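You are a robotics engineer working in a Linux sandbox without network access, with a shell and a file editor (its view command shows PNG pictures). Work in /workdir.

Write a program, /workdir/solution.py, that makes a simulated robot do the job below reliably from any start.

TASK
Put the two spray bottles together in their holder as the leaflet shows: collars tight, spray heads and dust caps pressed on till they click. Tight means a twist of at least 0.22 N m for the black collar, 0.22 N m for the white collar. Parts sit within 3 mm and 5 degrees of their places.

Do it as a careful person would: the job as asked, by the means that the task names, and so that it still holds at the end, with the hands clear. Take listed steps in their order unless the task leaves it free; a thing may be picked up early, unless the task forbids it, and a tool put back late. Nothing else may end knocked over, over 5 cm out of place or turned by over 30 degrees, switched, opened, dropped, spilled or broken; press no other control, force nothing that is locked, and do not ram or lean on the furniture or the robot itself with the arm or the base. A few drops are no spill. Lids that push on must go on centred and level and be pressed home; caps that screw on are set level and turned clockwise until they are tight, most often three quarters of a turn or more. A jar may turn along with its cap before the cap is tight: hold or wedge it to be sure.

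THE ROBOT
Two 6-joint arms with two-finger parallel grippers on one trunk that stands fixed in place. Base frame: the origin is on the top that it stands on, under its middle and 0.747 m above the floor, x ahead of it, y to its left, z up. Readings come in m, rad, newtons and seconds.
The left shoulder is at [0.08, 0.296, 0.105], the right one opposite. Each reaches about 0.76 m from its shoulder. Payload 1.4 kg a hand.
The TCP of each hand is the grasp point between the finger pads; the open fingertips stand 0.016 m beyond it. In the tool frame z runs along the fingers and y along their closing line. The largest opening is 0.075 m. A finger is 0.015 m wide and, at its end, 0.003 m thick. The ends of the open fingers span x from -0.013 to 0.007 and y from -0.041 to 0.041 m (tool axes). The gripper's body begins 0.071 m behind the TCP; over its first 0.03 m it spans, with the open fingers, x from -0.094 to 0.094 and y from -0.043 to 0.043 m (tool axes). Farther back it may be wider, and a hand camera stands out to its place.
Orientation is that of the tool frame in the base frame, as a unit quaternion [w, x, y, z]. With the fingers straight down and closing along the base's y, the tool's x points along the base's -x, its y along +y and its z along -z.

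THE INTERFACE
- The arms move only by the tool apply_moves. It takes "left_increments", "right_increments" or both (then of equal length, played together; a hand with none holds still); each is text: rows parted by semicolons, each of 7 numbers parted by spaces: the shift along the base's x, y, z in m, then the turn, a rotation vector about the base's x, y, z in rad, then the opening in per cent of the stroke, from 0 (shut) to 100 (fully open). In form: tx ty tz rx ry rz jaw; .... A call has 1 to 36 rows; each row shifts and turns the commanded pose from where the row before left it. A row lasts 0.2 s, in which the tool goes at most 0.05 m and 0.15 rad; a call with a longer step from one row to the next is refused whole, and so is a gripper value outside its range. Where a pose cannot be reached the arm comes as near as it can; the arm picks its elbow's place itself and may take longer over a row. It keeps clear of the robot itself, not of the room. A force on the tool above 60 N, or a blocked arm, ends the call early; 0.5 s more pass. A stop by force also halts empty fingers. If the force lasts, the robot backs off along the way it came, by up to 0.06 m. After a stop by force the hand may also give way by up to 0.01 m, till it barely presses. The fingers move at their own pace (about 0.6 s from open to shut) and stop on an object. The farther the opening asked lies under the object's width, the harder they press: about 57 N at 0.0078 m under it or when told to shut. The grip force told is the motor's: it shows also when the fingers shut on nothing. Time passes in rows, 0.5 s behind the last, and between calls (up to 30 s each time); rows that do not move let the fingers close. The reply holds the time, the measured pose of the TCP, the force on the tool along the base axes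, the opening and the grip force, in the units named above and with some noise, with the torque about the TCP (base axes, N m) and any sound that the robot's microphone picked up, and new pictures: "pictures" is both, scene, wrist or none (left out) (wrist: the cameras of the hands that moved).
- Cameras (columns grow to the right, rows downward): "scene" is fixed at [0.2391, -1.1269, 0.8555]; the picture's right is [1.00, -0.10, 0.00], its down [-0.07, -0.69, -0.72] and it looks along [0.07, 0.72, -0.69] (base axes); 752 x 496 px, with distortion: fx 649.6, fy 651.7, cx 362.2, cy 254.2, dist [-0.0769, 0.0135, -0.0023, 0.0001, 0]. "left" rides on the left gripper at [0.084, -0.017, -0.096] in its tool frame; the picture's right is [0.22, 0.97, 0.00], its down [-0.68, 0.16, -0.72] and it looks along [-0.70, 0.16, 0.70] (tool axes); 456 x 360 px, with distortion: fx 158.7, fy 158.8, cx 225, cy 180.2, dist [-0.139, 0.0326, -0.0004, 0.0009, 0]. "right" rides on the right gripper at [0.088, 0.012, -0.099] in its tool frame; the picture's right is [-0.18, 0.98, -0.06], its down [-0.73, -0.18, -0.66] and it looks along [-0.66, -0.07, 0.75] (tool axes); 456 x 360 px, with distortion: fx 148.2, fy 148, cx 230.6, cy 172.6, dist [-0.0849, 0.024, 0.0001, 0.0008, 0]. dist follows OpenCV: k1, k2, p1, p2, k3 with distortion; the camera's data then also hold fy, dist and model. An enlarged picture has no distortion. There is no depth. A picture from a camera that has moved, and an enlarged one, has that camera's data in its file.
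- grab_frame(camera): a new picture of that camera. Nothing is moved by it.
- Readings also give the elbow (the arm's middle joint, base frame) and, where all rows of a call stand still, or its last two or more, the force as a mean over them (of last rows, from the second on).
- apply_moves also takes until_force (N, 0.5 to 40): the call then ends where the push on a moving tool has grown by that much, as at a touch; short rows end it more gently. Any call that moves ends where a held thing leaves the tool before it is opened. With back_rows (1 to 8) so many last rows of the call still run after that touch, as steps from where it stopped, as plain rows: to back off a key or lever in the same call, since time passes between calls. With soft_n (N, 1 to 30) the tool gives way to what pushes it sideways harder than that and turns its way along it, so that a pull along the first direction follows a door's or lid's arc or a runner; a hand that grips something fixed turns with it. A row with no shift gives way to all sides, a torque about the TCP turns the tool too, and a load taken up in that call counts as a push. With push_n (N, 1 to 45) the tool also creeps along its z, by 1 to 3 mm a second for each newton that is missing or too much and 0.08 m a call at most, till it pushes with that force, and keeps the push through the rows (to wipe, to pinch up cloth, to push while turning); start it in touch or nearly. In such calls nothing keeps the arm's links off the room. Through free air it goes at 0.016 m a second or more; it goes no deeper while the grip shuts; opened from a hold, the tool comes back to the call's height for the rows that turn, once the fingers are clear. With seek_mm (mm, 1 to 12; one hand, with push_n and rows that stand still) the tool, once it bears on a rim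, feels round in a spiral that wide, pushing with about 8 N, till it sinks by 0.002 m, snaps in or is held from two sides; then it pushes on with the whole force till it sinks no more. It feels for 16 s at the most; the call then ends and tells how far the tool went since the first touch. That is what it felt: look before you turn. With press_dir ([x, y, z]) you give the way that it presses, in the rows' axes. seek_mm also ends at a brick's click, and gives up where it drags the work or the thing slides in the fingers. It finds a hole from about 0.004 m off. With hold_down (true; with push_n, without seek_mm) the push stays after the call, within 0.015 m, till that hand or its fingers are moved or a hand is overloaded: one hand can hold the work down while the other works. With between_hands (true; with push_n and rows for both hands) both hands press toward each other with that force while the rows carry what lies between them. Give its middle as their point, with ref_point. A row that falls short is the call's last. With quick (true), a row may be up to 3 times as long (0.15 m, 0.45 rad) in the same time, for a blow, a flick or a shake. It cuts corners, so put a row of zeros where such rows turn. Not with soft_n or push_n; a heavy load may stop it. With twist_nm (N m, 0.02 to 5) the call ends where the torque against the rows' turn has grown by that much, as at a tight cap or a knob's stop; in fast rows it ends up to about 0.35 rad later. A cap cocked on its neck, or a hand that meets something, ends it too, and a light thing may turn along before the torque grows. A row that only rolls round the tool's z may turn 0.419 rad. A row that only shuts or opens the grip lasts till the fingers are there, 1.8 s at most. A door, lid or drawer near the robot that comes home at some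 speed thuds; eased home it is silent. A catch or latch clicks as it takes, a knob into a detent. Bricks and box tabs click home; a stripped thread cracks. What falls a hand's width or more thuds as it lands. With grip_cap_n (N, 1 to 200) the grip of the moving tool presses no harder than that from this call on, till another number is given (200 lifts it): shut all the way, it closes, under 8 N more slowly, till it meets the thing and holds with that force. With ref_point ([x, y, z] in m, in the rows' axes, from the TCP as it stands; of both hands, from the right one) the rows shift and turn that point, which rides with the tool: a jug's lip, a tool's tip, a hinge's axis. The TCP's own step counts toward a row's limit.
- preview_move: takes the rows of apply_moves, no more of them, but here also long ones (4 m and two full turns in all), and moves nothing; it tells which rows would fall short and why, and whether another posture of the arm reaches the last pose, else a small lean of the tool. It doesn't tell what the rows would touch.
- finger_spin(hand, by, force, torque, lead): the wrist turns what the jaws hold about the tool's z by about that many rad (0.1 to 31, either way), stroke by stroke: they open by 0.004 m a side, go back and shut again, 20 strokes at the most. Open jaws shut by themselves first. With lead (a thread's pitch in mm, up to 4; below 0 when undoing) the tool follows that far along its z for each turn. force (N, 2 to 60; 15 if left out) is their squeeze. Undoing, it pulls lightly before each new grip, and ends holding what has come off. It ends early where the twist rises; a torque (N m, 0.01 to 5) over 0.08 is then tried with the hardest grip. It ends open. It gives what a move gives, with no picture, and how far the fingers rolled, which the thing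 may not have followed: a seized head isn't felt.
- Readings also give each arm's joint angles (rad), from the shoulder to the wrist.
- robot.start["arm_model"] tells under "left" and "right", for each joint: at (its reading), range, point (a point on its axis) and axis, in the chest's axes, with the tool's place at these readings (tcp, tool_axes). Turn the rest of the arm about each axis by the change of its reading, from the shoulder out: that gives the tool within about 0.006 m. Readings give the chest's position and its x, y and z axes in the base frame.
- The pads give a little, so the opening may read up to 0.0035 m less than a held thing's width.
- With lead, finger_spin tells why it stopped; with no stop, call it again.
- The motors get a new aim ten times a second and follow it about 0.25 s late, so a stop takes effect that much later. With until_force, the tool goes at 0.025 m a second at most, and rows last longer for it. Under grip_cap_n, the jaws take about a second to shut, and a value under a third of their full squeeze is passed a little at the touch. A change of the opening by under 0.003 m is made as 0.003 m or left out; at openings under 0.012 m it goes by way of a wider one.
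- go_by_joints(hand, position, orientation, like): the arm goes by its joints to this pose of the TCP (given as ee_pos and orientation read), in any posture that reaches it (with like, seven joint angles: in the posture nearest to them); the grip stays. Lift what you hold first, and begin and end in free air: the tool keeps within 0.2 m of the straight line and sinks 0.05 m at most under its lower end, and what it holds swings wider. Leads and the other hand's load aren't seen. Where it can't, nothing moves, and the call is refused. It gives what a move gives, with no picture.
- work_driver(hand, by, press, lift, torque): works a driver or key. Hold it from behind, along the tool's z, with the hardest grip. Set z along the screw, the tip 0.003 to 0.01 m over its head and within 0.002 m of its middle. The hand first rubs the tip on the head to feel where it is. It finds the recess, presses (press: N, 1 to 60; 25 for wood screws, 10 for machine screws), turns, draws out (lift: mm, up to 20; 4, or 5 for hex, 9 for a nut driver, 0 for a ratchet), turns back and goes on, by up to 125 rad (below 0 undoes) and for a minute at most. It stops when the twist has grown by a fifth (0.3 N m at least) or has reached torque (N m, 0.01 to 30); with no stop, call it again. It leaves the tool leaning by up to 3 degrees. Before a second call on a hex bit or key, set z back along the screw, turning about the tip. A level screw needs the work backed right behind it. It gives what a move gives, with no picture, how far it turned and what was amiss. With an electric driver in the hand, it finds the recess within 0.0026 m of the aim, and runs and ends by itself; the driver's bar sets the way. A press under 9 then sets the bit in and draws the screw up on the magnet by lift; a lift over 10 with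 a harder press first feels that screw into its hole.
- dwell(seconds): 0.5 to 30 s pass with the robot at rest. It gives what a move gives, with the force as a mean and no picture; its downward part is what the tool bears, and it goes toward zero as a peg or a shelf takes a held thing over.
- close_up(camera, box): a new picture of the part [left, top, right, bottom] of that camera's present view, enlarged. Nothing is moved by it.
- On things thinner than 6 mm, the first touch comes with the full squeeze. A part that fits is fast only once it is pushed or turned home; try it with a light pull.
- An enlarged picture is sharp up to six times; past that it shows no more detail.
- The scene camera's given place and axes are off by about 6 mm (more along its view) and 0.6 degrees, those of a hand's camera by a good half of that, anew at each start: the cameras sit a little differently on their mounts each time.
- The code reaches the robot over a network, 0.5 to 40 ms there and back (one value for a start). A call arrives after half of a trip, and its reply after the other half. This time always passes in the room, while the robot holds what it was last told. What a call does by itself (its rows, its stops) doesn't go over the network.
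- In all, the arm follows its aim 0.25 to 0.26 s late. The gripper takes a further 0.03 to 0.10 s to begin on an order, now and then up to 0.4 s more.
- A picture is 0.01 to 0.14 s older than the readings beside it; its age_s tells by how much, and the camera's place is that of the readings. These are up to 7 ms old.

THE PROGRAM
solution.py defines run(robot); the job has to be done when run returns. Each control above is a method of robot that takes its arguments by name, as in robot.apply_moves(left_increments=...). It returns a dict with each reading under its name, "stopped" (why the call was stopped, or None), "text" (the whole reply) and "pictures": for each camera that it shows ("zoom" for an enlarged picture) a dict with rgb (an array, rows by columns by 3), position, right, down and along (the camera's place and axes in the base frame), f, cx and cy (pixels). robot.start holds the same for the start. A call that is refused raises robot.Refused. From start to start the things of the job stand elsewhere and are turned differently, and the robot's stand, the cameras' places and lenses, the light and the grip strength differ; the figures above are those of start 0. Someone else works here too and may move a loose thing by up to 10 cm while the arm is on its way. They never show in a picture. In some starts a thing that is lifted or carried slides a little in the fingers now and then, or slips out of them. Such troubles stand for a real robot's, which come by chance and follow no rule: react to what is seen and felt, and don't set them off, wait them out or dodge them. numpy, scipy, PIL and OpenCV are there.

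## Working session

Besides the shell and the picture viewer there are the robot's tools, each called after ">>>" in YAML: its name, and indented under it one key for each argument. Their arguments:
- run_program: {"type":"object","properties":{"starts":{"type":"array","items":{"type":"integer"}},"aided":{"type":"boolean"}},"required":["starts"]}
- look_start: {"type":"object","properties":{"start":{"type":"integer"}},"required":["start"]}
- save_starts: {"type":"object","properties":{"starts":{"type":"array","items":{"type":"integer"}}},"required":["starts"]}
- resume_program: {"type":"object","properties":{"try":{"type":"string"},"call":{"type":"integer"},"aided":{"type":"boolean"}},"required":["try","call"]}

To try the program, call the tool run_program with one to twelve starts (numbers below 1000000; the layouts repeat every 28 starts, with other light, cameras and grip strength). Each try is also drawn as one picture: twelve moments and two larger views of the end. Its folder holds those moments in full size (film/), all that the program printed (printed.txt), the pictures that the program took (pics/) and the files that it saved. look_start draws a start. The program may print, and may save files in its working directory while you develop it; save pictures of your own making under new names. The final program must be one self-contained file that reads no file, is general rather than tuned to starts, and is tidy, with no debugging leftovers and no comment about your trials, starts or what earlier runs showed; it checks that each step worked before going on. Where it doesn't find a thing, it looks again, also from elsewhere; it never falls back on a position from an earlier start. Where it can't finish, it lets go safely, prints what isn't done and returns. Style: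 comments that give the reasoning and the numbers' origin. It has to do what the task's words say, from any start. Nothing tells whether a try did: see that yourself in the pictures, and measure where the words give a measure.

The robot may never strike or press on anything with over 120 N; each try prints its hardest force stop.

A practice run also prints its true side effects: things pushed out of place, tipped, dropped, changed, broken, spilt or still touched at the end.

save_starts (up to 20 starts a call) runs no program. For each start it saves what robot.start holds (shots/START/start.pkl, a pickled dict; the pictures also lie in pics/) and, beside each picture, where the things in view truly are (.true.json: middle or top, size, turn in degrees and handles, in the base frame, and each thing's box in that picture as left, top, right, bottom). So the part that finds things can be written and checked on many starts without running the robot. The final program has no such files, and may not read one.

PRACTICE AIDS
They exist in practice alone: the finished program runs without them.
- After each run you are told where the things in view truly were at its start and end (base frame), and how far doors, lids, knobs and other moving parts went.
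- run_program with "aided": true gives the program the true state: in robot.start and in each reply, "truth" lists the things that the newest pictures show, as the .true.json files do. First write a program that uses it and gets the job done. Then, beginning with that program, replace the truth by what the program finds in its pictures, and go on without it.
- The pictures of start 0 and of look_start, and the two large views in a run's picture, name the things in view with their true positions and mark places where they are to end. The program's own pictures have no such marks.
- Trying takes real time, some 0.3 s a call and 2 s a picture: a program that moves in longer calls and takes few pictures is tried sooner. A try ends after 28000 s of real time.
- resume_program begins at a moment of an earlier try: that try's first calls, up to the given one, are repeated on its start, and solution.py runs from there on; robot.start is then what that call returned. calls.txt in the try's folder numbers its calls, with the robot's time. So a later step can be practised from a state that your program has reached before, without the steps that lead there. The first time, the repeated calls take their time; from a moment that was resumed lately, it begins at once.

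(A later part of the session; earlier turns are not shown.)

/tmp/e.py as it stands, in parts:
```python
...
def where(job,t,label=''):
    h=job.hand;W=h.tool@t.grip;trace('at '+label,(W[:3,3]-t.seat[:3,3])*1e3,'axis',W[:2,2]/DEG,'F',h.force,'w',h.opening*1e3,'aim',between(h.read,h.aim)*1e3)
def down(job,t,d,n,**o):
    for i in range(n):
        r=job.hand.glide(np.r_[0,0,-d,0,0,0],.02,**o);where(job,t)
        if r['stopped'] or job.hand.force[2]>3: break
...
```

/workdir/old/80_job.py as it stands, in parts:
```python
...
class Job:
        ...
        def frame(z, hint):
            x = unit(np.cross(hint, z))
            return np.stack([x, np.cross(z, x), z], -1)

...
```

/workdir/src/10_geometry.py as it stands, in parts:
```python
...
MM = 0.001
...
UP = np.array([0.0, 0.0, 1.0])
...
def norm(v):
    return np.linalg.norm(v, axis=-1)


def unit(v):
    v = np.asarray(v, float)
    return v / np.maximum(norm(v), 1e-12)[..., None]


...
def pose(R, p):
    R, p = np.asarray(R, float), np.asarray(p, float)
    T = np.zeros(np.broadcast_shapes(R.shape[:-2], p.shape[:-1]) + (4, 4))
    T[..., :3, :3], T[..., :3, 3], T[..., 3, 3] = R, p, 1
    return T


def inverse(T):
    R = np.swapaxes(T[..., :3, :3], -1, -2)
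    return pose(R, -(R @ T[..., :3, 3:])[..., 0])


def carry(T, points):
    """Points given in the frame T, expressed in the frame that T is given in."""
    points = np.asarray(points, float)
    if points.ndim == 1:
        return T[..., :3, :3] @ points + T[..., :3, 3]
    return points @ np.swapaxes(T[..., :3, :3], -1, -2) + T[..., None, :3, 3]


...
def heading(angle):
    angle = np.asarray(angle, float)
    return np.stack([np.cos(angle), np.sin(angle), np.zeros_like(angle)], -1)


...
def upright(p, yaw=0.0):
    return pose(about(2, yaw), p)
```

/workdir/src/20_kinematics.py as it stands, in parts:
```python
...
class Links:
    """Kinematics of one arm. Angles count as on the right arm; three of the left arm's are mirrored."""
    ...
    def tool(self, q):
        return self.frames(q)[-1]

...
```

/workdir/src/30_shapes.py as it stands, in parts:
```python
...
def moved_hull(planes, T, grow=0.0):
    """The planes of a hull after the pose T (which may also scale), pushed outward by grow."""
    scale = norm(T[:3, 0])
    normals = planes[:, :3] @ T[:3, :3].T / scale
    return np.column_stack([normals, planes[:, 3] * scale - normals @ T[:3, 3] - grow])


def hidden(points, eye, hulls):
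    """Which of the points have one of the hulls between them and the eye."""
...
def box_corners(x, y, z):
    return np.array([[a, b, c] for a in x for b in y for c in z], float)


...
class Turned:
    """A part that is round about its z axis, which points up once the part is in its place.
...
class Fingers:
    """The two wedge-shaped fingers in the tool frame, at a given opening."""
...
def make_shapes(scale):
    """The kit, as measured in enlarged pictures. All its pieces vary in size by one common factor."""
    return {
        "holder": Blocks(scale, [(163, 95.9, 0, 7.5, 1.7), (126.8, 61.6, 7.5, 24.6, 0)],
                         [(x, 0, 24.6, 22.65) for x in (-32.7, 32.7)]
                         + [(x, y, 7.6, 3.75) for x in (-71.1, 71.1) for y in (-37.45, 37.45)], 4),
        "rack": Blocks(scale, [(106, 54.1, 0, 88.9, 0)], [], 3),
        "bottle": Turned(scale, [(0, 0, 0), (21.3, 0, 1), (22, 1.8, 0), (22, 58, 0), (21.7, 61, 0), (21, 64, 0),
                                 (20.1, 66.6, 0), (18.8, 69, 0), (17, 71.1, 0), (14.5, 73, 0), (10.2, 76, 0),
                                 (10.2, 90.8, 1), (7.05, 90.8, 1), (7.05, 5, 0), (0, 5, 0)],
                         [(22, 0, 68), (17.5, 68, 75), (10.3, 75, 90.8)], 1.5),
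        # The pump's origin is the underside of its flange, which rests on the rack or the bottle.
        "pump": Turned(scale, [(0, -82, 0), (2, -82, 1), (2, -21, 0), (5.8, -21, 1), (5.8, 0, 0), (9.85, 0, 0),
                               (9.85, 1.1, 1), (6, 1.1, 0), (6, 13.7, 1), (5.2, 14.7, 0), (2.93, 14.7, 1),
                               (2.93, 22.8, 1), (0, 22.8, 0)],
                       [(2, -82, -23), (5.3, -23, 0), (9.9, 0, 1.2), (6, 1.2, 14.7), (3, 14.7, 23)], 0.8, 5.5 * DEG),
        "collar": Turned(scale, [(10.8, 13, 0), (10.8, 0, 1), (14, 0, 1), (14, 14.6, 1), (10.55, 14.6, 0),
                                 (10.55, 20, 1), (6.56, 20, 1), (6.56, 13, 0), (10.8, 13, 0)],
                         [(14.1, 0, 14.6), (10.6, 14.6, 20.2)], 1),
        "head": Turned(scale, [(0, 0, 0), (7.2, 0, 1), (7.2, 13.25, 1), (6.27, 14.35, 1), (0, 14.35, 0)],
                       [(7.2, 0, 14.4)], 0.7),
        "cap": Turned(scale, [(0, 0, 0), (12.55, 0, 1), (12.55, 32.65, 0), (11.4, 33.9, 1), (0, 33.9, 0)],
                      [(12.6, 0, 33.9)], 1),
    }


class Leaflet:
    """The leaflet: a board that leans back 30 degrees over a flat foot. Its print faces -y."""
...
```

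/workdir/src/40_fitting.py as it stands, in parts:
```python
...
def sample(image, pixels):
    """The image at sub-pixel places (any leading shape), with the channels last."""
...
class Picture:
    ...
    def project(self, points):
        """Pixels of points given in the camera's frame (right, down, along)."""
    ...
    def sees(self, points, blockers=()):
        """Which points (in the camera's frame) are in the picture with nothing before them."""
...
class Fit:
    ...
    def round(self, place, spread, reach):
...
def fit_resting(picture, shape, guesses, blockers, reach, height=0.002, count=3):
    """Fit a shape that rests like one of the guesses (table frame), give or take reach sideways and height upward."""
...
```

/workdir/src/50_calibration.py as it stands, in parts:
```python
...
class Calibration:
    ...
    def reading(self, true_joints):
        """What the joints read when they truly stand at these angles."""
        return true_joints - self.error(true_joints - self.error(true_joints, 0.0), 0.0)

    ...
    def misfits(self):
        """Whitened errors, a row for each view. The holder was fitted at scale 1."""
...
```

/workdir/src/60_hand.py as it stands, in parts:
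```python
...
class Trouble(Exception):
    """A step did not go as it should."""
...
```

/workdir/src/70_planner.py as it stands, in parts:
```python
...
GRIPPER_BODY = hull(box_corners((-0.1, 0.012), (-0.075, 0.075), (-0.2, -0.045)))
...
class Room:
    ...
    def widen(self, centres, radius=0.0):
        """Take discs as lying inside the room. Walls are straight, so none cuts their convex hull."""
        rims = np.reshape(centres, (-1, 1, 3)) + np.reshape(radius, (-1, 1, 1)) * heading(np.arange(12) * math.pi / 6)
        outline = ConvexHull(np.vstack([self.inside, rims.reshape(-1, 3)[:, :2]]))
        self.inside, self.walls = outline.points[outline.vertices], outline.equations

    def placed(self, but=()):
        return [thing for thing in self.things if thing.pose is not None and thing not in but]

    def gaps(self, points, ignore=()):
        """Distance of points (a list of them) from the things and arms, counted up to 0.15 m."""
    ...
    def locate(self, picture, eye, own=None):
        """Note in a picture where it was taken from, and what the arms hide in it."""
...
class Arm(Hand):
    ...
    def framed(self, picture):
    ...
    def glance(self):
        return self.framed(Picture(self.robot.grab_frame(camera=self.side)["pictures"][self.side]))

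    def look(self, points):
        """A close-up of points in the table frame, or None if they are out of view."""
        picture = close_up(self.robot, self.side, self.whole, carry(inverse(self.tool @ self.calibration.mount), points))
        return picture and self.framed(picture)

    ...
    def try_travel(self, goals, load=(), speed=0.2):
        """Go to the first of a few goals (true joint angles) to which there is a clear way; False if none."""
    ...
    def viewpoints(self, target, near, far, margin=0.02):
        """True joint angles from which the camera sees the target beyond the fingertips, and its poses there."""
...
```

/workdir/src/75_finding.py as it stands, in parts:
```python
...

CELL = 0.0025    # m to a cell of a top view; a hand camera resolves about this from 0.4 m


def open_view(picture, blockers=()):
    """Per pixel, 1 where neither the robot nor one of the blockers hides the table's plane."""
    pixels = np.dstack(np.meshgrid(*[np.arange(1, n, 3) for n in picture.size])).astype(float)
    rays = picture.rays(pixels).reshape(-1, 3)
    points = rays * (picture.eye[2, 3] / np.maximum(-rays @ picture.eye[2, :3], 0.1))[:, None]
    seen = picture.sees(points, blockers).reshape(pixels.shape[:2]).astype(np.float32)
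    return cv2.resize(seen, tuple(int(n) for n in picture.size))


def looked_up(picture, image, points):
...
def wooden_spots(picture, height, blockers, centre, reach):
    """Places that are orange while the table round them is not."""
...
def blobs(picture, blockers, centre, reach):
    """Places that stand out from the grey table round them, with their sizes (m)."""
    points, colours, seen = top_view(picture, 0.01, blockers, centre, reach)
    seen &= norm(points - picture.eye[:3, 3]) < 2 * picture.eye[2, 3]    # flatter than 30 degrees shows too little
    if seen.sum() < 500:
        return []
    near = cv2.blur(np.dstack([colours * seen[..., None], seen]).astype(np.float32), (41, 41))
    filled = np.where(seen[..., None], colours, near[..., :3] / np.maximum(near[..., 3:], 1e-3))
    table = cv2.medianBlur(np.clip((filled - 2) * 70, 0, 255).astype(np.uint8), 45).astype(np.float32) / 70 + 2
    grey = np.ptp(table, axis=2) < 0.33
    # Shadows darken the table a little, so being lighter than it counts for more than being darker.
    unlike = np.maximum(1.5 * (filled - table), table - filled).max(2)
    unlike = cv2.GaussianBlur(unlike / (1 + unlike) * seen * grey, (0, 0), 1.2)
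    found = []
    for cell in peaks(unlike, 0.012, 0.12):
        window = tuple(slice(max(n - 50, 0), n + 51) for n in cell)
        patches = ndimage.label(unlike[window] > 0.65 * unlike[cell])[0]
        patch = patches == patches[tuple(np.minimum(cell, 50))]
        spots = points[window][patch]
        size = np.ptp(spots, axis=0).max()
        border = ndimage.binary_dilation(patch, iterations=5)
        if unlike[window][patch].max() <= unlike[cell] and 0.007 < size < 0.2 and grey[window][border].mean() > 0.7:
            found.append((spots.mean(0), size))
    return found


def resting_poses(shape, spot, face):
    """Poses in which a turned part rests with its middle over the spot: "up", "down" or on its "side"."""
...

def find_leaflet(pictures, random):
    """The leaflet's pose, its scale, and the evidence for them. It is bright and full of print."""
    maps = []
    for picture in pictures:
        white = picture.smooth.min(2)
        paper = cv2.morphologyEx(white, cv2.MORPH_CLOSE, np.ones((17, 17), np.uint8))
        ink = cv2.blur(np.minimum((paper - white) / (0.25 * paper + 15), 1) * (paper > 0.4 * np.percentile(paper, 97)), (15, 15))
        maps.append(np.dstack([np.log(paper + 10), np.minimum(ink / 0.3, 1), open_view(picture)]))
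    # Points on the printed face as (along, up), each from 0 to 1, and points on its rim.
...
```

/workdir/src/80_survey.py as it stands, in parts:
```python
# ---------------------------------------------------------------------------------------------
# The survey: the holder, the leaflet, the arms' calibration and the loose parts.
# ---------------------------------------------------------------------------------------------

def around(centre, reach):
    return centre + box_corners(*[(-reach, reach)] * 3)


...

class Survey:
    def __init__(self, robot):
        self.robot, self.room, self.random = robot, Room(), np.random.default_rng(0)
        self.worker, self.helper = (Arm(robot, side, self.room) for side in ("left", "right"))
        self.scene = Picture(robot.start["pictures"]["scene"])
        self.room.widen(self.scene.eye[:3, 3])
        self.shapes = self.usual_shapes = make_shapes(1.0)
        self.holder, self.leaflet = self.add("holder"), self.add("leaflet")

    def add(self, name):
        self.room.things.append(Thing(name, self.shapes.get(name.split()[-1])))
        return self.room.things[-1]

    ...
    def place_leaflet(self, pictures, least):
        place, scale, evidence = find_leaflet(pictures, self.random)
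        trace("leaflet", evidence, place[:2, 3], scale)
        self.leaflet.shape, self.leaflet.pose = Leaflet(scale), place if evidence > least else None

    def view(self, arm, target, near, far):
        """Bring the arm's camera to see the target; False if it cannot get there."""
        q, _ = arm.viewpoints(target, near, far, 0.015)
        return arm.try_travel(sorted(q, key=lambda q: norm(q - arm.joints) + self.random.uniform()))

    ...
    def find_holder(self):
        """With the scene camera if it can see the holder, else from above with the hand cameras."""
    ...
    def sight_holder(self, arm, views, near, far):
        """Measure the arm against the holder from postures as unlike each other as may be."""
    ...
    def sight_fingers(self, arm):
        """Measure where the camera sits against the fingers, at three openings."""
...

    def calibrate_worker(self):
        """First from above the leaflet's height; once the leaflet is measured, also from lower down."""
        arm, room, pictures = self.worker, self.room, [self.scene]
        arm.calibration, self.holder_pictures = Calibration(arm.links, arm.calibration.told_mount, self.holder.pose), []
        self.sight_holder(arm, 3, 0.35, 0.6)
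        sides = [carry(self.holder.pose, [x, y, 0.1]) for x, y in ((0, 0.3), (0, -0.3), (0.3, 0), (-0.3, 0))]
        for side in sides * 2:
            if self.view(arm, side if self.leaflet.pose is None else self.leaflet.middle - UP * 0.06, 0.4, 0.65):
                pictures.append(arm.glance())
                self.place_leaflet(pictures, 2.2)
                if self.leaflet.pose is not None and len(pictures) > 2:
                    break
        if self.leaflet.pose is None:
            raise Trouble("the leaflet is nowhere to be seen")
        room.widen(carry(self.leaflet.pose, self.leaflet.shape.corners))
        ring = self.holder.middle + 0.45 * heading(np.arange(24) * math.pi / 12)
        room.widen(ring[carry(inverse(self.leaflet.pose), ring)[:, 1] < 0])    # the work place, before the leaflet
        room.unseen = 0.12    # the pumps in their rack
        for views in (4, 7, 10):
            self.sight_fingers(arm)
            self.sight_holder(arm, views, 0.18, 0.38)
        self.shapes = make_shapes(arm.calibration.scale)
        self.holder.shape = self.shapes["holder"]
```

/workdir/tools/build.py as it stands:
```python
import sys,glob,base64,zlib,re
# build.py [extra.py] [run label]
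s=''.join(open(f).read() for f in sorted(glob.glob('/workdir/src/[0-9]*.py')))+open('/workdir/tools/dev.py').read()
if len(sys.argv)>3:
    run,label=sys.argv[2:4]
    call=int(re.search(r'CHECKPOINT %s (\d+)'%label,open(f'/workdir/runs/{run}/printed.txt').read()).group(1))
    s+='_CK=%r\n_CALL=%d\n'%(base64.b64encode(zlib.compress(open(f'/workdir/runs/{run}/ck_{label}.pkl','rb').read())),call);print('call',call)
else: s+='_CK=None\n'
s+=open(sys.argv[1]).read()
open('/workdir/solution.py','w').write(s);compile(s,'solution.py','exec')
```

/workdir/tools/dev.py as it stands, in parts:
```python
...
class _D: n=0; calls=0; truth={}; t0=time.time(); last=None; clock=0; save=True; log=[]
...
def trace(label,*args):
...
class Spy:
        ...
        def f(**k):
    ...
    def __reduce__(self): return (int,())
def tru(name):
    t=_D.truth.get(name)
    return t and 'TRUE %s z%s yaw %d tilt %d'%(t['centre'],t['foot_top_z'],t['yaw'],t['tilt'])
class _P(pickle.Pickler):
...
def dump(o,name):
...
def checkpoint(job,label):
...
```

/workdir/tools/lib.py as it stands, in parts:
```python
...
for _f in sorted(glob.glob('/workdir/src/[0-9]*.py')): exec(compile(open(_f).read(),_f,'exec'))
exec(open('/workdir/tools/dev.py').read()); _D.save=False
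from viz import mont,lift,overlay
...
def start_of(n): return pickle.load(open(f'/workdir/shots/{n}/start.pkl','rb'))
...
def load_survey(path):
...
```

View /tmp/m.png

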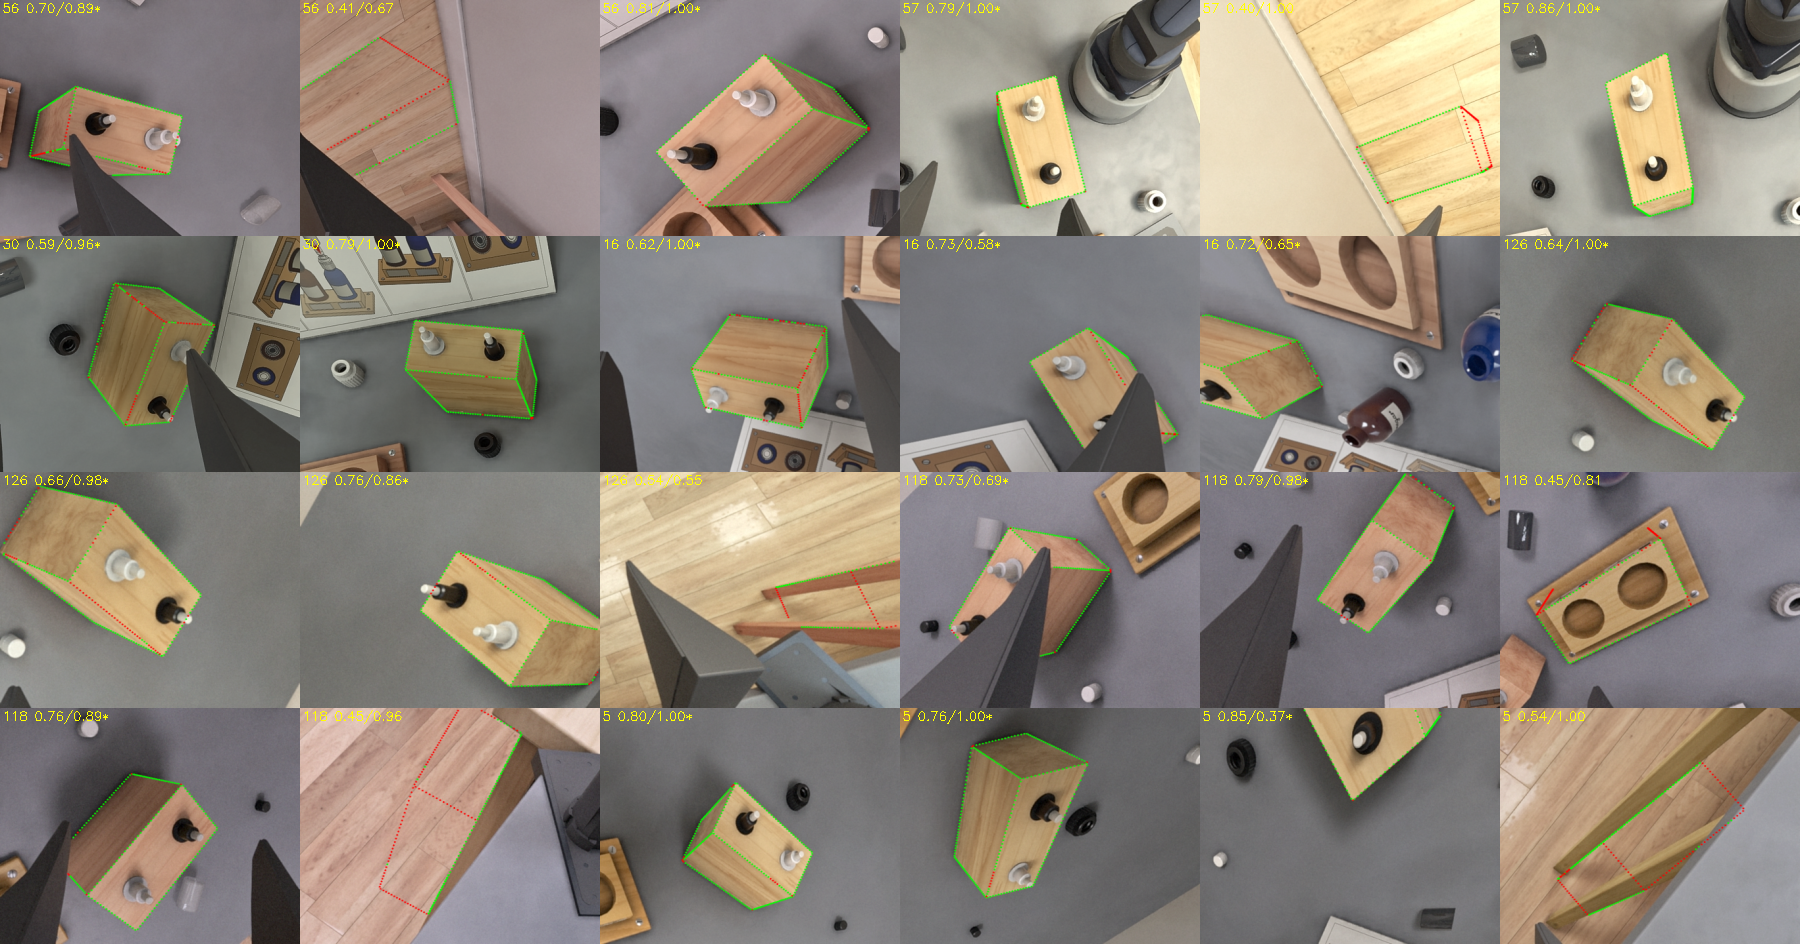

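```bash
cd /workdir && ls . exp old /tmp/*.pkl /tmp/*.json /tmp/*.npy 2>/dev/null | tr '\n' ' '; grep -l -i "holder" /tmp/*.py | head -30 | tr '\n' ' '; python - <<'E'
exec(open('/workdir/tools/lib.py').read())
L=Links(start_of(0)['arm_model']['right']);print(L.low,L.high)
E
```

```text
/tmp/d.pkl /tmp/hf.pkl /tmp/hf2.pkl /tmp/r1.pkl /tmp/r2.pkl  .: NOTES.md exp old pics runs shots solution.py src start0 tools  exp: e1.py e10.py e2.py e3.py e4.py e5.py e6.py e7.py e8.py e9.py errmodel.py exp1.py fingerfit.py holderfit.py partfit.py phys.py s1.py s2.py s3.py shapeopt.py  old: 80_job.py src_ctx2 /tmp/a.py /tmp/c2.py /tmp/c3.py /tmp/c4.py /tmp/c5.py /tmp/c6.py /tmp/c7.py /tmp/e.py /tmp/exp1.py /tmp/t1.py /tmp/v1.py [-2.583 -1.536  0.035 -1.536  0.035 -2.059] [3.019 2.059 3.054 1.536 3.107 2.059]
```

```bash
cd /workdir && python - <<'E'
import pickle,numpy as np
np.set_printoptions(precision=3,suppress=True,linewidth=200)
for f in('hf','hf2'):
    try:
        d=pickle.load(open(f'/tmp/{f}.pkl','rb'));print(f,type(d),len(d));print(str(d)[:500])
    except Exception as e: print(f,e)
E
grep -n "colours_at\|resting_poses" src/*.py; grep -n "fit.score > 0" src/80_survey.py
```

```text
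hf <class 'dict'> 2
{8: (array([[ 0.797,  0.603, -0.026,  0.363],
       [-0.603,  0.797, -0.033, -0.359],
       [ 0.001,  0.042,  0.999, -0.016],
       [ 0.   ,  0.   ,  0.   ,  1.   ]]), [(np.float64(0.7383789466683107), array([[ 0.83 ,  0.486,  0.272, -0.179],
       [ 0.047, -0.548,  0.835, -0.164],
       [ 0.555, -0.68 , -0.478,  0.181],
       [ 0.   ,  0.   ,  0.   ,  1.   ]]), array([[ 8.548e+07, -5.949e+07,  2.546e+07, -4.385e+04, -2.770e+05, -1.843e+06],
       [-5.949e+07,  1.588e+08,  8.672e+07,  2.9
hf2 <class 'dict'> 2
{8: (array([[ 0.797,  0.603, -0.026,  0.363],
       [-0.603,  0.797, -0.033, -0.359],
       [ 0.001,  0.042,  0.999, -0.016],
       [ 0.   ,  0.   ,  0.   ,  1.   ]]), [(np.float64(0.7862125480516555), array([[ 0.831,  0.495,  0.254, -0.177],
       [ 0.046, -0.516,  0.855, -0.161],
       [ 0.554, -0.699, -0.452,  0.178],
       [ 0.   ,  0.   ,  0.   ,  1.   ]]), array([[ 8.811e+07, -5.001e+07,  4.165e+07,  1.394e+05, -3.048e+05, -1.345e+06],
       [-5.001e+07,  1.374e+08,  6.742e+07,  2.2
src/75_finding.py:75:def resting_poses(shape, spot, face):
src/75_finding.py:86:def colours_at(picture, shape, place, blockers):
51:        return fit if fit and fit.score > 0.5 and fit.share > 0.4 else None
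120:        if fit.score > 0.4:
```

```bash
cd /workdir && python - <<'E'
s=open('src/75_finding.py').read()
a=s.index('def colours_at');b=s.index('def find_leaflet')
s=s[:a]+'''def tone(picture, shape, place, blockers, on_table=True):
    """The log ratio of a thing's colour to that of its ground; None if that should be the grey table but is not."""
    T = inverse(picture.eye) @ place
    pixels = picture.project(surround(shape, T, 0.012))
    grid = np.dstack(np.meshgrid(*np.linspace(pixels.min(0), pixels.max(0), 70).T)).reshape(-1, 2)
    rays, away = picture.rays(grid), norm(carry(T, shape.corners))
    within = [hidden(rays * 2 * away.max(), np.zeros(3), [moved_hull(h, T, grow * MM) for h in shape.hulls]) for grow in (-1, 3, 9)]
    seen, colours = picture.sees(rays * away.min(), blockers), np.log(sample(picture.smooth, grid) + 4)
    inner, outer = colours[within[0] & seen], colours[within[2] & ~within[1] & seen]
    ground = outer[np.ptp(outer, axis=1) < GREY] if on_table else outer
    if min(len(inner), len(ground)) < 10 or len(ground) < 0.4 * len(outer):
        return None
    return np.median(inner, 0) - np.median(ground, 0)


def kit_number(kind, ratio):
    """0 for the tone of the amber bottle or its dark parts, 1 for the blue bottle or its light ones, else None."""
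    if ratio is None:
        return None
    light, warm = ratio.mean(), ratio[0] - ratio[2]
    if kind == "bottle":
        return None if light > 0 or abs(warm) < 0.22 else int(warm < 0)
    # Black is a quarter as bright as the table and the grey cap half. White in shade is as dark as the table.
    dark_below, light_above = (-0.35, 0.08) if kind == "cap" else (-0.6, -0.45)
    return None if abs(warm) > 0.35 or dark_below < light < light_above else int(light > dark_below)


def blue_end(pictures):
    """Which end of the holder (-1 or 1 along its x) has the blue label; 0 if the pictures do not show it.

    pictures: pairs of a picture and the pose in it of the holder at its usual size.
    """
    blueness = {}
    for end in (-1, 1):
        for side in (-1, 1):
            patch = np.array([[x * end, 30.8 * side, z] for x in range(4, 62, 2) for z in (13, 16, 19)]) * MM
            views = []
            for picture, T, blockers in pictures:
                points = carry(T, patch)
                if -unit(points[0]) @ T[:3, 1] * side > 0.15:
                    colours = np.log(sample(picture.smooth, picture.project(points)) + 4)
                    views.append(np.where(picture.sees(points, blockers), colours[:, 2] - colours[:, 0], -1))
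            # The second best view counts, so that something blue before the holder does not mislead.
            blueness[end, side] = np.sort(np.sort(views, 0)[-2])[-4] if len(views) > 1 else -1
    best = max(blueness, key=blueness.get)
    trace("blue", blueness)
    return best[0] if blueness[best] > 0.1 else 0


'''+s[b:]
s=s.replace('''a hand camera resolves about this from 0.4 m
''','''a hand camera resolves about this from 0.4 m
GREY = 0.34      # the table's colour channels differ by less than this in their logarithms, whatever the cast


def around(centre, reach):
    return centre + box_corners(*[(-reach, reach)] * 3)


def surround(shape, place, border):
    """Points round a shape at that place, for framing a close-up."""
    return carry(place, shape.corners + border * unit(shape.corners - shape.middle))
''').replace("axis=2) < 0.33","axis=2) < GREY")
open('src/75_finding.py','w').write(s)
s=open('src/80_survey.py').read()
a=s.index('def around');b=s.index('class Survey')
s=s[:a]+s[b:]
open('src/80_survey.py','w').write(s)
s=open('src/30_shapes.py').read()
s=s.replace("(7.05, 90.8, 1), (7.05, 5, 0), (0, 5, 0)]","(7.05, 90.8, 1), (0, 90.8, 0)]")
s=s.replace("[(10.8, 13, 0), (10.8, 0, 1)","[(0, 0, 0), (10.8, 0, 1)").replace("(6.56, 20, 1), (6.56, 13, 0), (10.8, 13, 0)]","(6.56, 20, 1), (0, 20, 0)]")
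s=s.replace("[(0, 0, 0), (7.2, 0, 1)","[(0, 0, 0), (3, 0, 1), (7.2, 0, 1)").replace("[(0, 0, 0), (12.55, 0, 1)","[(0, 0, 0), (11.2, 0, 1), (12.55, 0, 1)")
open('src/30_shapes.py','w').write(s)
E
cat > /tmp/f5.py <<'E'
exec(open('/workdir/tools/lib.py').read())
for n in (56,57,30,16,126,118,5,119):
    S,data,T=load_survey(f'runs/022_start{n}/d.pkl');sh=make_shapes(S.worker.calibration.scale);o=[]
    print(n,blue_end([(p,T_,[]) for p,T_ in S.holder_pictures]),'leaflet y',carry(inverse(S.holder.pose),S.leaflet.middle))
    for p,B,W in data:
        for s,c in W:
            if c is None: continue
            bl=S.room.blockers(c);f=fit_resting(c,sh['rack'],upright(s*[1,1,0],np.arange(18)*math.pi/18),bl,.05,.003,3)
            if f and f.score>.44: o.append('%.2f%s %s'%(f.score,'*' if norm(f.pose[:2,3]-T['pump rack']['centre'][:2])<.04 else '',tone(c,sh['rack'],f.pose,bl)))
    print('  ',o,[len(blobs(p,S.room.blockers(p,(),.004),S.holder.middle,.65)) for p,_,_ in data])
E
python /tmp/f5.py | sed 's/np.float..//g' | cut -c1-260
```

```text
#0 blue {(-1, -1): (-0.7692988), (-1, 1): (0.9119415), (1, -1): (-0.7751212), (1, 1): (-0.23095894)}
56 -1 leaflet y [-0.039 -0.322  0.124]
   ['0.70* [0.603 0.328 0.024]', '0.81* [ 0.324  0.03  -0.264]'] [19, 7, 21, 9, 20]
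#0 blue {(-1, -1): (-0.9698553), (-1, 1): (0.23154569), (1, -1): (-0.97088385), (1, 1): (-0.3842268)}
57 -1 leaflet y [ 0.038 -0.273  0.125]
   ['0.79* [ 0.479  0.307 -0.031]', '0.86* [0.595 0.431 0.069]'] [14, 16, 6, 6, 23]
#0 blue {(-1, -1): -1, (-1, 1): (0.95301056), (1, -1): -1, (1, 1): (-0.19485807)}
30 -1 leaflet y [-0.099 -0.313  0.132]
   ['0.59* [ 0.281  0.022 -0.444]', '0.79* [ 0.47   0.229 -0.239]'] [20, 20, 20, 27, 24]
#0 blue {(-1, -1): -1, (-1, 1): (0.8045144), (1, -1): -1, (1, 1): (-0.12857294)}
16 -1 leaflet y [-0.001 -0.301  0.124]
   ['0.62* [ 0.401  0.121 -0.295]', '0.73* [ 0.561  0.323 -0.068]', '0.72* [ 0.418  0.147 -0.265]'] [15, 14, 14, 16, 19]
#0 blue {(-1, -1): (-0.72219944), (-1, 1): (0.58445096), (1, -1): (-0.6938424), (1, 1): (-0.23792934)}
126 -1 leaflet y [ 0.094 -0.332  0.137]
   ['0.64* [0.645 0.466 0.089]', '0.66* [0.647 0.476 0.106]', '0.76* [0.636 0.425 0.045]', '0.54 None'] [17, 17, 19, 10, 17]
#0 blue {(-1, -1): -1, (-1, 1): (-0.9600551), (1, -1): -1, (1, 1): (-0.95154953)}
118 0 leaflet y [0.139 0.301 0.134]
   ['0.73* [ 0.327  0.065 -0.2  ]', '0.79* [0.685 0.402 0.086]', '0.45 [ 0.334  0.049 -0.495]', '0.76* [ 0.255  0.039 -0.225]', '0.45 None'] [25, 26, 31, 10, 38]
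#0 blue {(-1, -1): (-1.1306562), (-1, 1): (0.41819048), (1, -1): (-1.1170926), (1, 1): (-0.29575682)}
5 -1 leaflet y [-0.029 -0.319  0.121]
   ['0.80* [0.643 0.429 0.034]', '0.76* [ 0.61   0.383 -0.012]', '0.85* [1.162 0.973 0.627]', '0.54 None'] [24, 13, 19, 16, 14]
#0 blue {(-1, -1): (-0.8872194), (-1, 1): (0.6101515), (1, -1): (-0.8783903), (1, 1): (-0.27036715)}
119 -1 leaflet y [ 0.118 -0.284  0.123]
   ['0.78* [1.16  0.944 0.51 ]', '0.62* [0.99  0.732 0.316]', '0.46 [0.514 0.322 0.068]', '0.58 None'] [11, 15, 26, 14, 11]
```

```bash
cd /workdir && python - <<'E'
s=open('src/80_survey.py').read()
s=s.replace("# The survey: the holder, the leaflet, the arms' calibration and the loose parts.","# The survey: the holder, the leaflet and the arms' calibration.")
a=s.index('    def calibrate_worker')
s=s[:a]+'''    def sight_leaflet(self, sightings, target):
        """Add a view of the target to the sightings, and place the leaflet by all of them."""
        arm = self.worker
        if self.view(arm, target if self.leaflet.pose is None else self.leaflet.middle - UP * 0.06, 0.4, 0.65):
            sightings.append((arm.glance(), arm.q, arm.lag))
        for picture, q, lag in sightings:
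            picture.eye = arm.calibration.tool(q, lag) @ arm.calibration.mount
        self.place_leaflet([self.scene] + [picture for picture, _, _ in sightings], 2.2)

    def calibrate_worker(self):
        """First from above the leaflet's height; once the leaflet is measured, also from lower down."""
        arm, room, sightings = self.worker, self.room, []
        arm.calibration = Calibration(arm.links, arm.calibration.told_mount, self.holder.pose)
        self.sight_holder(arm, 3, 0.35, 0.6)
        for x, y in ((0, 0.3), (0, -0.3), (0.3, 0), (-0.3, 0)) * 2:
            if self.leaflet.pose is None or len(sightings) < 2:
                self.sight_leaflet(sightings, carry(self.holder.pose, [x, y, 0.1]))
        if self.leaflet.pose is None:
            raise Trouble("the leaflet is nowhere to be seen")
        room.widen(carry(self.leaflet.pose, self.leaflet.shape.corners))
        ring = self.holder.middle + 0.45 * heading(np.arange(24) * math.pi / 12)
        room.widen(ring[carry(inverse(self.leaflet.pose), ring)[:, 1] < 0])    # the work place, before the leaflet
        room.unseen = 0.12    # the pumps in their rack
        for views in (4, 7, 10):
            self.sight_fingers(arm)
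            self.sight_holder(arm, views, 0.18, 0.38)
        self.sight_leaflet(sightings, None)
        self.shapes = make_shapes(arm.calibration.scale)
        self.holder.shape = self.shapes["holder"]

    def calibrate_helper(self):
        """Against the holder as the worker measured it, so that both arms share one table frame."""
        arm, known = self.helper, self.worker.calibration
        arm.calibration = Calibration(arm.links, arm.calibration.told_mount, self.holder.pose, holder=([0] * 3, [1e-5] * 3),
                                      scale=([known.scale], [1e-5]))
        self.sight_holder(arm, 3, 0.25, 0.55)
        self.sight_fingers(arm)
        self.sight_holder(arm, 6, 0.25, 0.55)


'''
s=s.replace('''        self.leaflet.shape, self.leaflet.pose = Leaflet(scale), place if evidence > least else None
''','''        if evidence > least:
            self.leaflet.shape, self.leaflet.pose = Leaflet(scale), place
        elif self.room.unseen > Leaflet.HEIGHT:
            self.leaflet.pose = None
''')
s=s.replace('''self.add("holder"), self.add("leaflet")
''','''self.add("holder"), self.add("leaflet")
        self.holder_pictures = []
''')
open('src/80_survey.py','w').write(s)
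s=open('src/75_finding.py').read()
s=s.replace('''    trace("blue", blueness)
''','').replace("for picture, T, blockers in pictures:","for picture, T in pictures:").replace("picture.sees(points, blockers), colours[:, 2]","picture.sees(points), colours[:, 2]")
open('src/75_finding.py','w').write(s)
E
cat > src/82_search.py <<'E'
# ---------------------------------------------------------------------------------------------
# The search for the loose parts.
# ---------------------------------------------------------------------------------------------

# What goes together, and in which order, by the leaflet.
KITS = [("amber bottle", "black pump", "black collar", "black head", "grey cap"),
        ("blue bottle", "white pump", "white collar", "white head", "clear cap")]
SOCKET = 32.7 * MM       # from the holder's middle
RACK_HOLE = 29 * MM      # from the rack's middle
USUAL_FACES = {"bottle": ["up"], "pump": [], "collar": ["up"], "head": ["up"], "cap": ["side"]}
ALL_FACES = {"bottle": ["up", "side"], "pump": ["side"], "collar": ["up", "down", "side"],
             "head": ["up", "down", "side"], "cap": ["side", "up", "down"]}
LEAST_SCORE = {"bottle": 0.38, "pump": 0.4, "collar": 0.5, "head": 0.5, "cap": 0.4, "rack": 0.55}


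class Search(Survey):
    def take_stock(self):
        self.kits = [{name.split()[1]: self.add(name) for name in names} for names in KITS]
        self.rack, self.mistakes = self.add("rack"), []
        self.missing = [self.rack] + [part for kit in self.kits for part in kit.values()]
        # The blue label is on the right as one faces the leaflet; that decides if no picture shows the labels.
        end = blue_end(self.holder_pictures) or np.sign(carry(inverse(self.holder.pose), self.leaflet.middle)[1])
        self.sockets = carry(self.holder.pose, np.outer([-end, end], [SOCKET * self.worker.calibration.scale, 0, 0]))
        self.search(list(self.missing), self.holder.middle, 0.35)
        self.room.unseen = 0.0

    def found(self, thing, place):
        thing.pose = place
        self.missing.remove(thing)
        self.room.widen(thing.middle, 0.06)
        trace("found", thing.name, thing.middle * 1e3, place[:3, 2], tru(thing.name))

    def lose(self, thing):
        """Strike a thing off the map, with the pumps in it if it is the rack."""
        for part in self.room.placed():
            if part is thing or thing is self.rack and self.in_rack(part):
                self.missing.append(part)
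        for part in self.missing:
            part.pose = None

    def in_rack(self, part):
        return part.kind == "pump" and self.rack.pose is not None and norm(part.middle - self.rack.middle) < 0.045

    def identify(self, picture, spot, size, faces):
        """If the close-up of a spot shows one of the missing parts, note it."""
        blockers, readings = self.room.blockers(picture), []
        for kind in sorted({part.kind for part in self.missing} & set(faces)):
            shape = self.shapes[kind]
            for face in faces[kind]:
                reach = 0.012 + 0.3 * size + 0.2 * (shape.top - shape.bottom)
                fit = fit_resting(picture, shape, resting_poses(shape, spot, face), blockers, reach, 0.003, 2)
                if not fit or fit.score < LEAST_SCORE[kind] or fit.share < 0.75 or abs(fit.x[2]) > 0.008:
                    continue
                number = kit_number(kind, tone(picture, shape, fit.pose, blockers))
                refuted = sum(k == kind and norm(p - fit.pose[:3, 3]) < 0.015 for k, p in self.mistakes) > 1
                if number is not None and not refuted:
                    # A small outline may suit a piece of a larger thing, so length counts as well.
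                    readings.append(((fit.score - 0.25) * (len(fit.support) * shape.spacing) ** 0.4, self.kits[number][kind], fit))
        if readings:
            _, part, fit = max(readings, key=lambda reading: reading[0])
            trace("is " + part.name, fit)
            if part in self.missing:
                self.found(part, fit.pose)

    def spot_rack(self, arm, picture):
        shape = self.rack.shape
        for spot in wooden_spots(picture, 0.05, self.room.blockers(picture, grow=0.004), self.holder.middle, 0.55):
            close = arm.look(around(spot, 0.065))
            blockers = self.room.blockers(picture)
            fit = close and fit_resting(close, shape, upright(spot * [1, 1, 0], np.arange(18) * math.pi / 18), blockers, 0.05, 0.003)
            if fit and fit.score > LEAST_SCORE["rack"] and fit.share > 0.55:
                ratio = tone(close, shape, fit.pose, blockers)
                if ratio is not None and ratio[0] - ratio[2] > 0.25:
                    return self.found(self.rack, fit.pose)

    def spot_pumps(self, arm):
        shape = self.shapes["pump"]
        for end in (-1, 1):
            hole = carry(self.rack.pose, [end * RACK_HOLE * arm.calibration.scale, 0, self.rack.shape.top])
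            if all(norm(thing.pose[:3, 3] - hole) > 0.02 for thing in self.room.placed()):
                close = arm.look(around(hole, 0.03))
                fit = close and fit_resting(close, shape, [upright(hole)], self.room.blockers(close), 0.006)
                trace("pump", fit)
                if fit and fit.score > LEAST_SCORE["pump"] and len(fit.support) > 100:
                    ratio = tone(close, self.shapes["turret"], fit.pose, [], on_table=False)
                    pump = ratio is not None and self.kits[int(ratio.mean() > -0.45)]["pump"]
                    if pump in self.missing:
                        self.found(pump, fit.pose)

    def examine(self, arm, faces, centre):
        """Look for the missing things from where the arm's camera is."""
        picture = arm.glance()
        if self.rack in self.missing:
            self.spot_rack(arm, picture)
        if self.rack.pose is not None and any(part.kind == "pump" for part in self.missing):
            self.spot_pumps(arm)
        spots = blobs(picture, self.room.blockers(picture, grow=0.002), self.holder.middle, 0.65)
        for spot, size in sorted(spots, key=lambda blob: norm(blob[0] - centre) - 5 * blob[1]):
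            covered = not picture.sees(carry(inverse(picture.eye), [spot]), self.room.blockers(picture))[0]
            if not covered and any(faces.get(part.kind) for part in self.missing):
                self.identify(arm.look(around(spot, 0.025 + 0.35 * size)), spot, size, faces)
        return picture

    def search(self, wanted, centre, spread, faces=USUAL_FACES):
        """Look over the table, from the centre outward and again from elsewhere, until the wanted things are found."""
        arm, room = self.worker, self.room
        span = np.arange(-0.75, 0.76, 0.025)
        cells = np.array([[x, y, 0.01] for x in span for y in span if math.hypot(x, y) < 0.75]) + arm.links.foot
        cells = cells[(carry(inverse(self.leaflet.pose), cells)[:, 1] < 0.2) & (cells[:, 0] > -0.12)]    # the table's extent at most
        cells = cells[room.gaps(cells, room.arms) > 0.005]
        chance = 1 / (1 + (norm(cells - centre) / spread) ** 4)

        def in_sight(eye):
            picture = room.locate(arm.framed(arm.whole), eye, arm)
            local = carry(inverse(eye), cells)
            return picture.sees(local, room.blockers(picture, grow=0.004)) & (norm(local) < min(0.5, 1.6 * eye[2, 3]))

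        for number in range(18):
            if not any(thing in self.missing for thing in wanted):
                return
            targets = self.random.choice(cells, 6, p=chance / chance.sum())
            q, eyes = (np.concatenate(c) for c in zip(*[[v[:12] for v in arm.viewpoints(t, 0.24, 0.42)] for t in targets]))
            arm.try_travel(q[np.argsort([-in_sight(eye).astype(float) @ chance for eye in eyes])])
            picture = self.examine(arm, faces if number < 6 else ALL_FACES, centre)
            colours = np.log(sample(picture.smooth, picture.project(carry(inverse(picture.eye), cells))) + 8)
            chance *= np.where(in_sight(picture.eye), np.where(np.ptp(colours, axis=1) < GREY, 0.25, 0.1), 1)
            trace("scan", number, [thing.name for thing in self.missing])
        lost = [thing.name for thing in wanted if thing in self.missing]
        if lost:
            raise Trouble("not found: " + ", ".join(lost))


E
python - <<'E'
s=open('/workdir/src/30_shapes.py').read()
s=s.replace('''        "collar": Turned''','''        "turret": Turned(scale, [(0, 0, 0), (6, 0, 0), (6, 14, 0), (0, 14, 0)], [(6, 0, 14)], 1),    # has the pump's colour
        "collar": Turned''')
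open('/workdir/src/30_shapes.py','w').write(s)
s=open('/workdir/tools/dev.py').read()
s=s.replace('''    t=_D.truth.get(name)
''','''    t=truth(name)
''').replace('def tru(name):','''def truth(name):
    w=name.split();return next((t for k,t in _D.truth.items() if k.split()[-1]==w[-1] and (len(w)==1 or k.split()[0]==w[0])),None)
def tru(name):''')
open('/workdir/tools/dev.py','w').write(s)
E
grep -n "def framed" -A 10 src/70_planner.py
```

```text
84:    def framed(self, picture):
85-        calibration = self.calibration
86-        # The camera's axes are told to a digit more than the tool's quaternion.
87-        fine = self.links.joints(pose((picture.told @ inverse(calibration.told_mount))[:3, :3], self.read[:3, 3]))
88-        if np.abs(fine - self.q).max() < 0.02:
89-            self.q = fine
90-        picture.masks = [moved_hull(h, inverse(calibration.mount), 0.5 * MM) for h in Fingers(self.opening).hulls + [GRIPPER_BODY]]
91-        return self.room.locate(picture, self.tool @ calibration.mount, self)
92-
93-    def glance(self):
94-        return self.framed(Picture(self.robot.grab_frame(camera=self.side)["pictures"][self.side]))
```

```bash
cd /workdir && python - <<'E'
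s=open('src/70_planner.py').read()
s=s.replace('''        picture.masks = [moved_hull(h, inverse(calibration.mount), 0.5 * MM) for h in Fingers(self.opening).hulls + [GRIPPER_BODY]]
''','''        picture.masks = self.masks()
''').replace('''    def framed(self, picture):''','''    def masks(self):
        return [moved_hull(h, inverse(self.calibration.mount), 0.5 * MM) for h in Fingers(self.opening).hulls + [GRIPPER_BODY]]

    def framed(self, picture):''')
open('src/70_planner.py','w').write(s)
s=open('src/82_search.py').read()
s=s.replace('''        def in_sight(eye):
            picture = room.locate(arm.framed(arm.whole), eye, arm)
            local = carry(inverse(eye), cells)
''','''        def in_sight(picture, eye):
            picture.eye, local = eye, carry(inverse(eye), cells)
''').replace("in_sight(eye).astype","in_sight(arm.whole, eye).astype").replace("in_sight(picture.eye)","in_sight(picture, picture.eye)")
s=s.replace("        for number in range(18):\n","        arm.whole.masks = arm.masks()\n        for number in range(18):\n")
open('src/82_search.py','w').write(s)
E
cat > exp/s4.py <<'E'


@guarded
def run(robot):
    S=Search(robot);S.find_holder();S.calibrate_worker();a=S.worker;room=S.room
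    trace('cal',{k:(v*1e3).round(1).tolist() for k,v in a.calibration.value.items()},norm(a.calibration.misfits()),S.holder.pose[:2,3])
    S.take_stock();S.calibrate_helper();h=S.helper
    trace('calh',{k:(v*1e3).round(1).tolist() for k,v in h.calibration.value.items()},norm(h.calibration.misfits()))
    S.holder_pictures=[];checkpoint(S,'stock');data=[]
    for part in [p for k in S.kits for p in k.values()]:
        q,eyes=(np.concatenate(c) for c in zip(*[a.viewpoints(part.middle+UP*.04*(part.kind=='pump'),.125,.18,.02) for _ in range(6)]));D=unit(eyes[:,:3,3]-part.middle);used=[UP]
        ok=~hidden(eyes[:,:3,3],part.middle+UP*.04*(part.kind=='pump'),[moved_hull(h,t.pose,.004) for t in room.placed([part]) for h in t.shape.hulls]);q,D=q[ok],D[ok]
        for i in range(3*(len(q)>3)):
            if not a.try_travel(q[np.argsort(.15*norm(q-a.joints)-cdist(D,used).min(1))]): continue
            c=part.pose[:3,3]+UP*.01
            p=a.look(around(c,.022) if part.kind=='pump' else surround(part.shape,part.pose,.01))
            if p: used.append(unit(p.eye[:3,3]-part.middle));data.append((part.name,p,a.q,a.lag))
    dump((S,data,_D.truth),'d.pkl')
E
python tools/build.py exp/s4.py
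```

```text
(no output)
```

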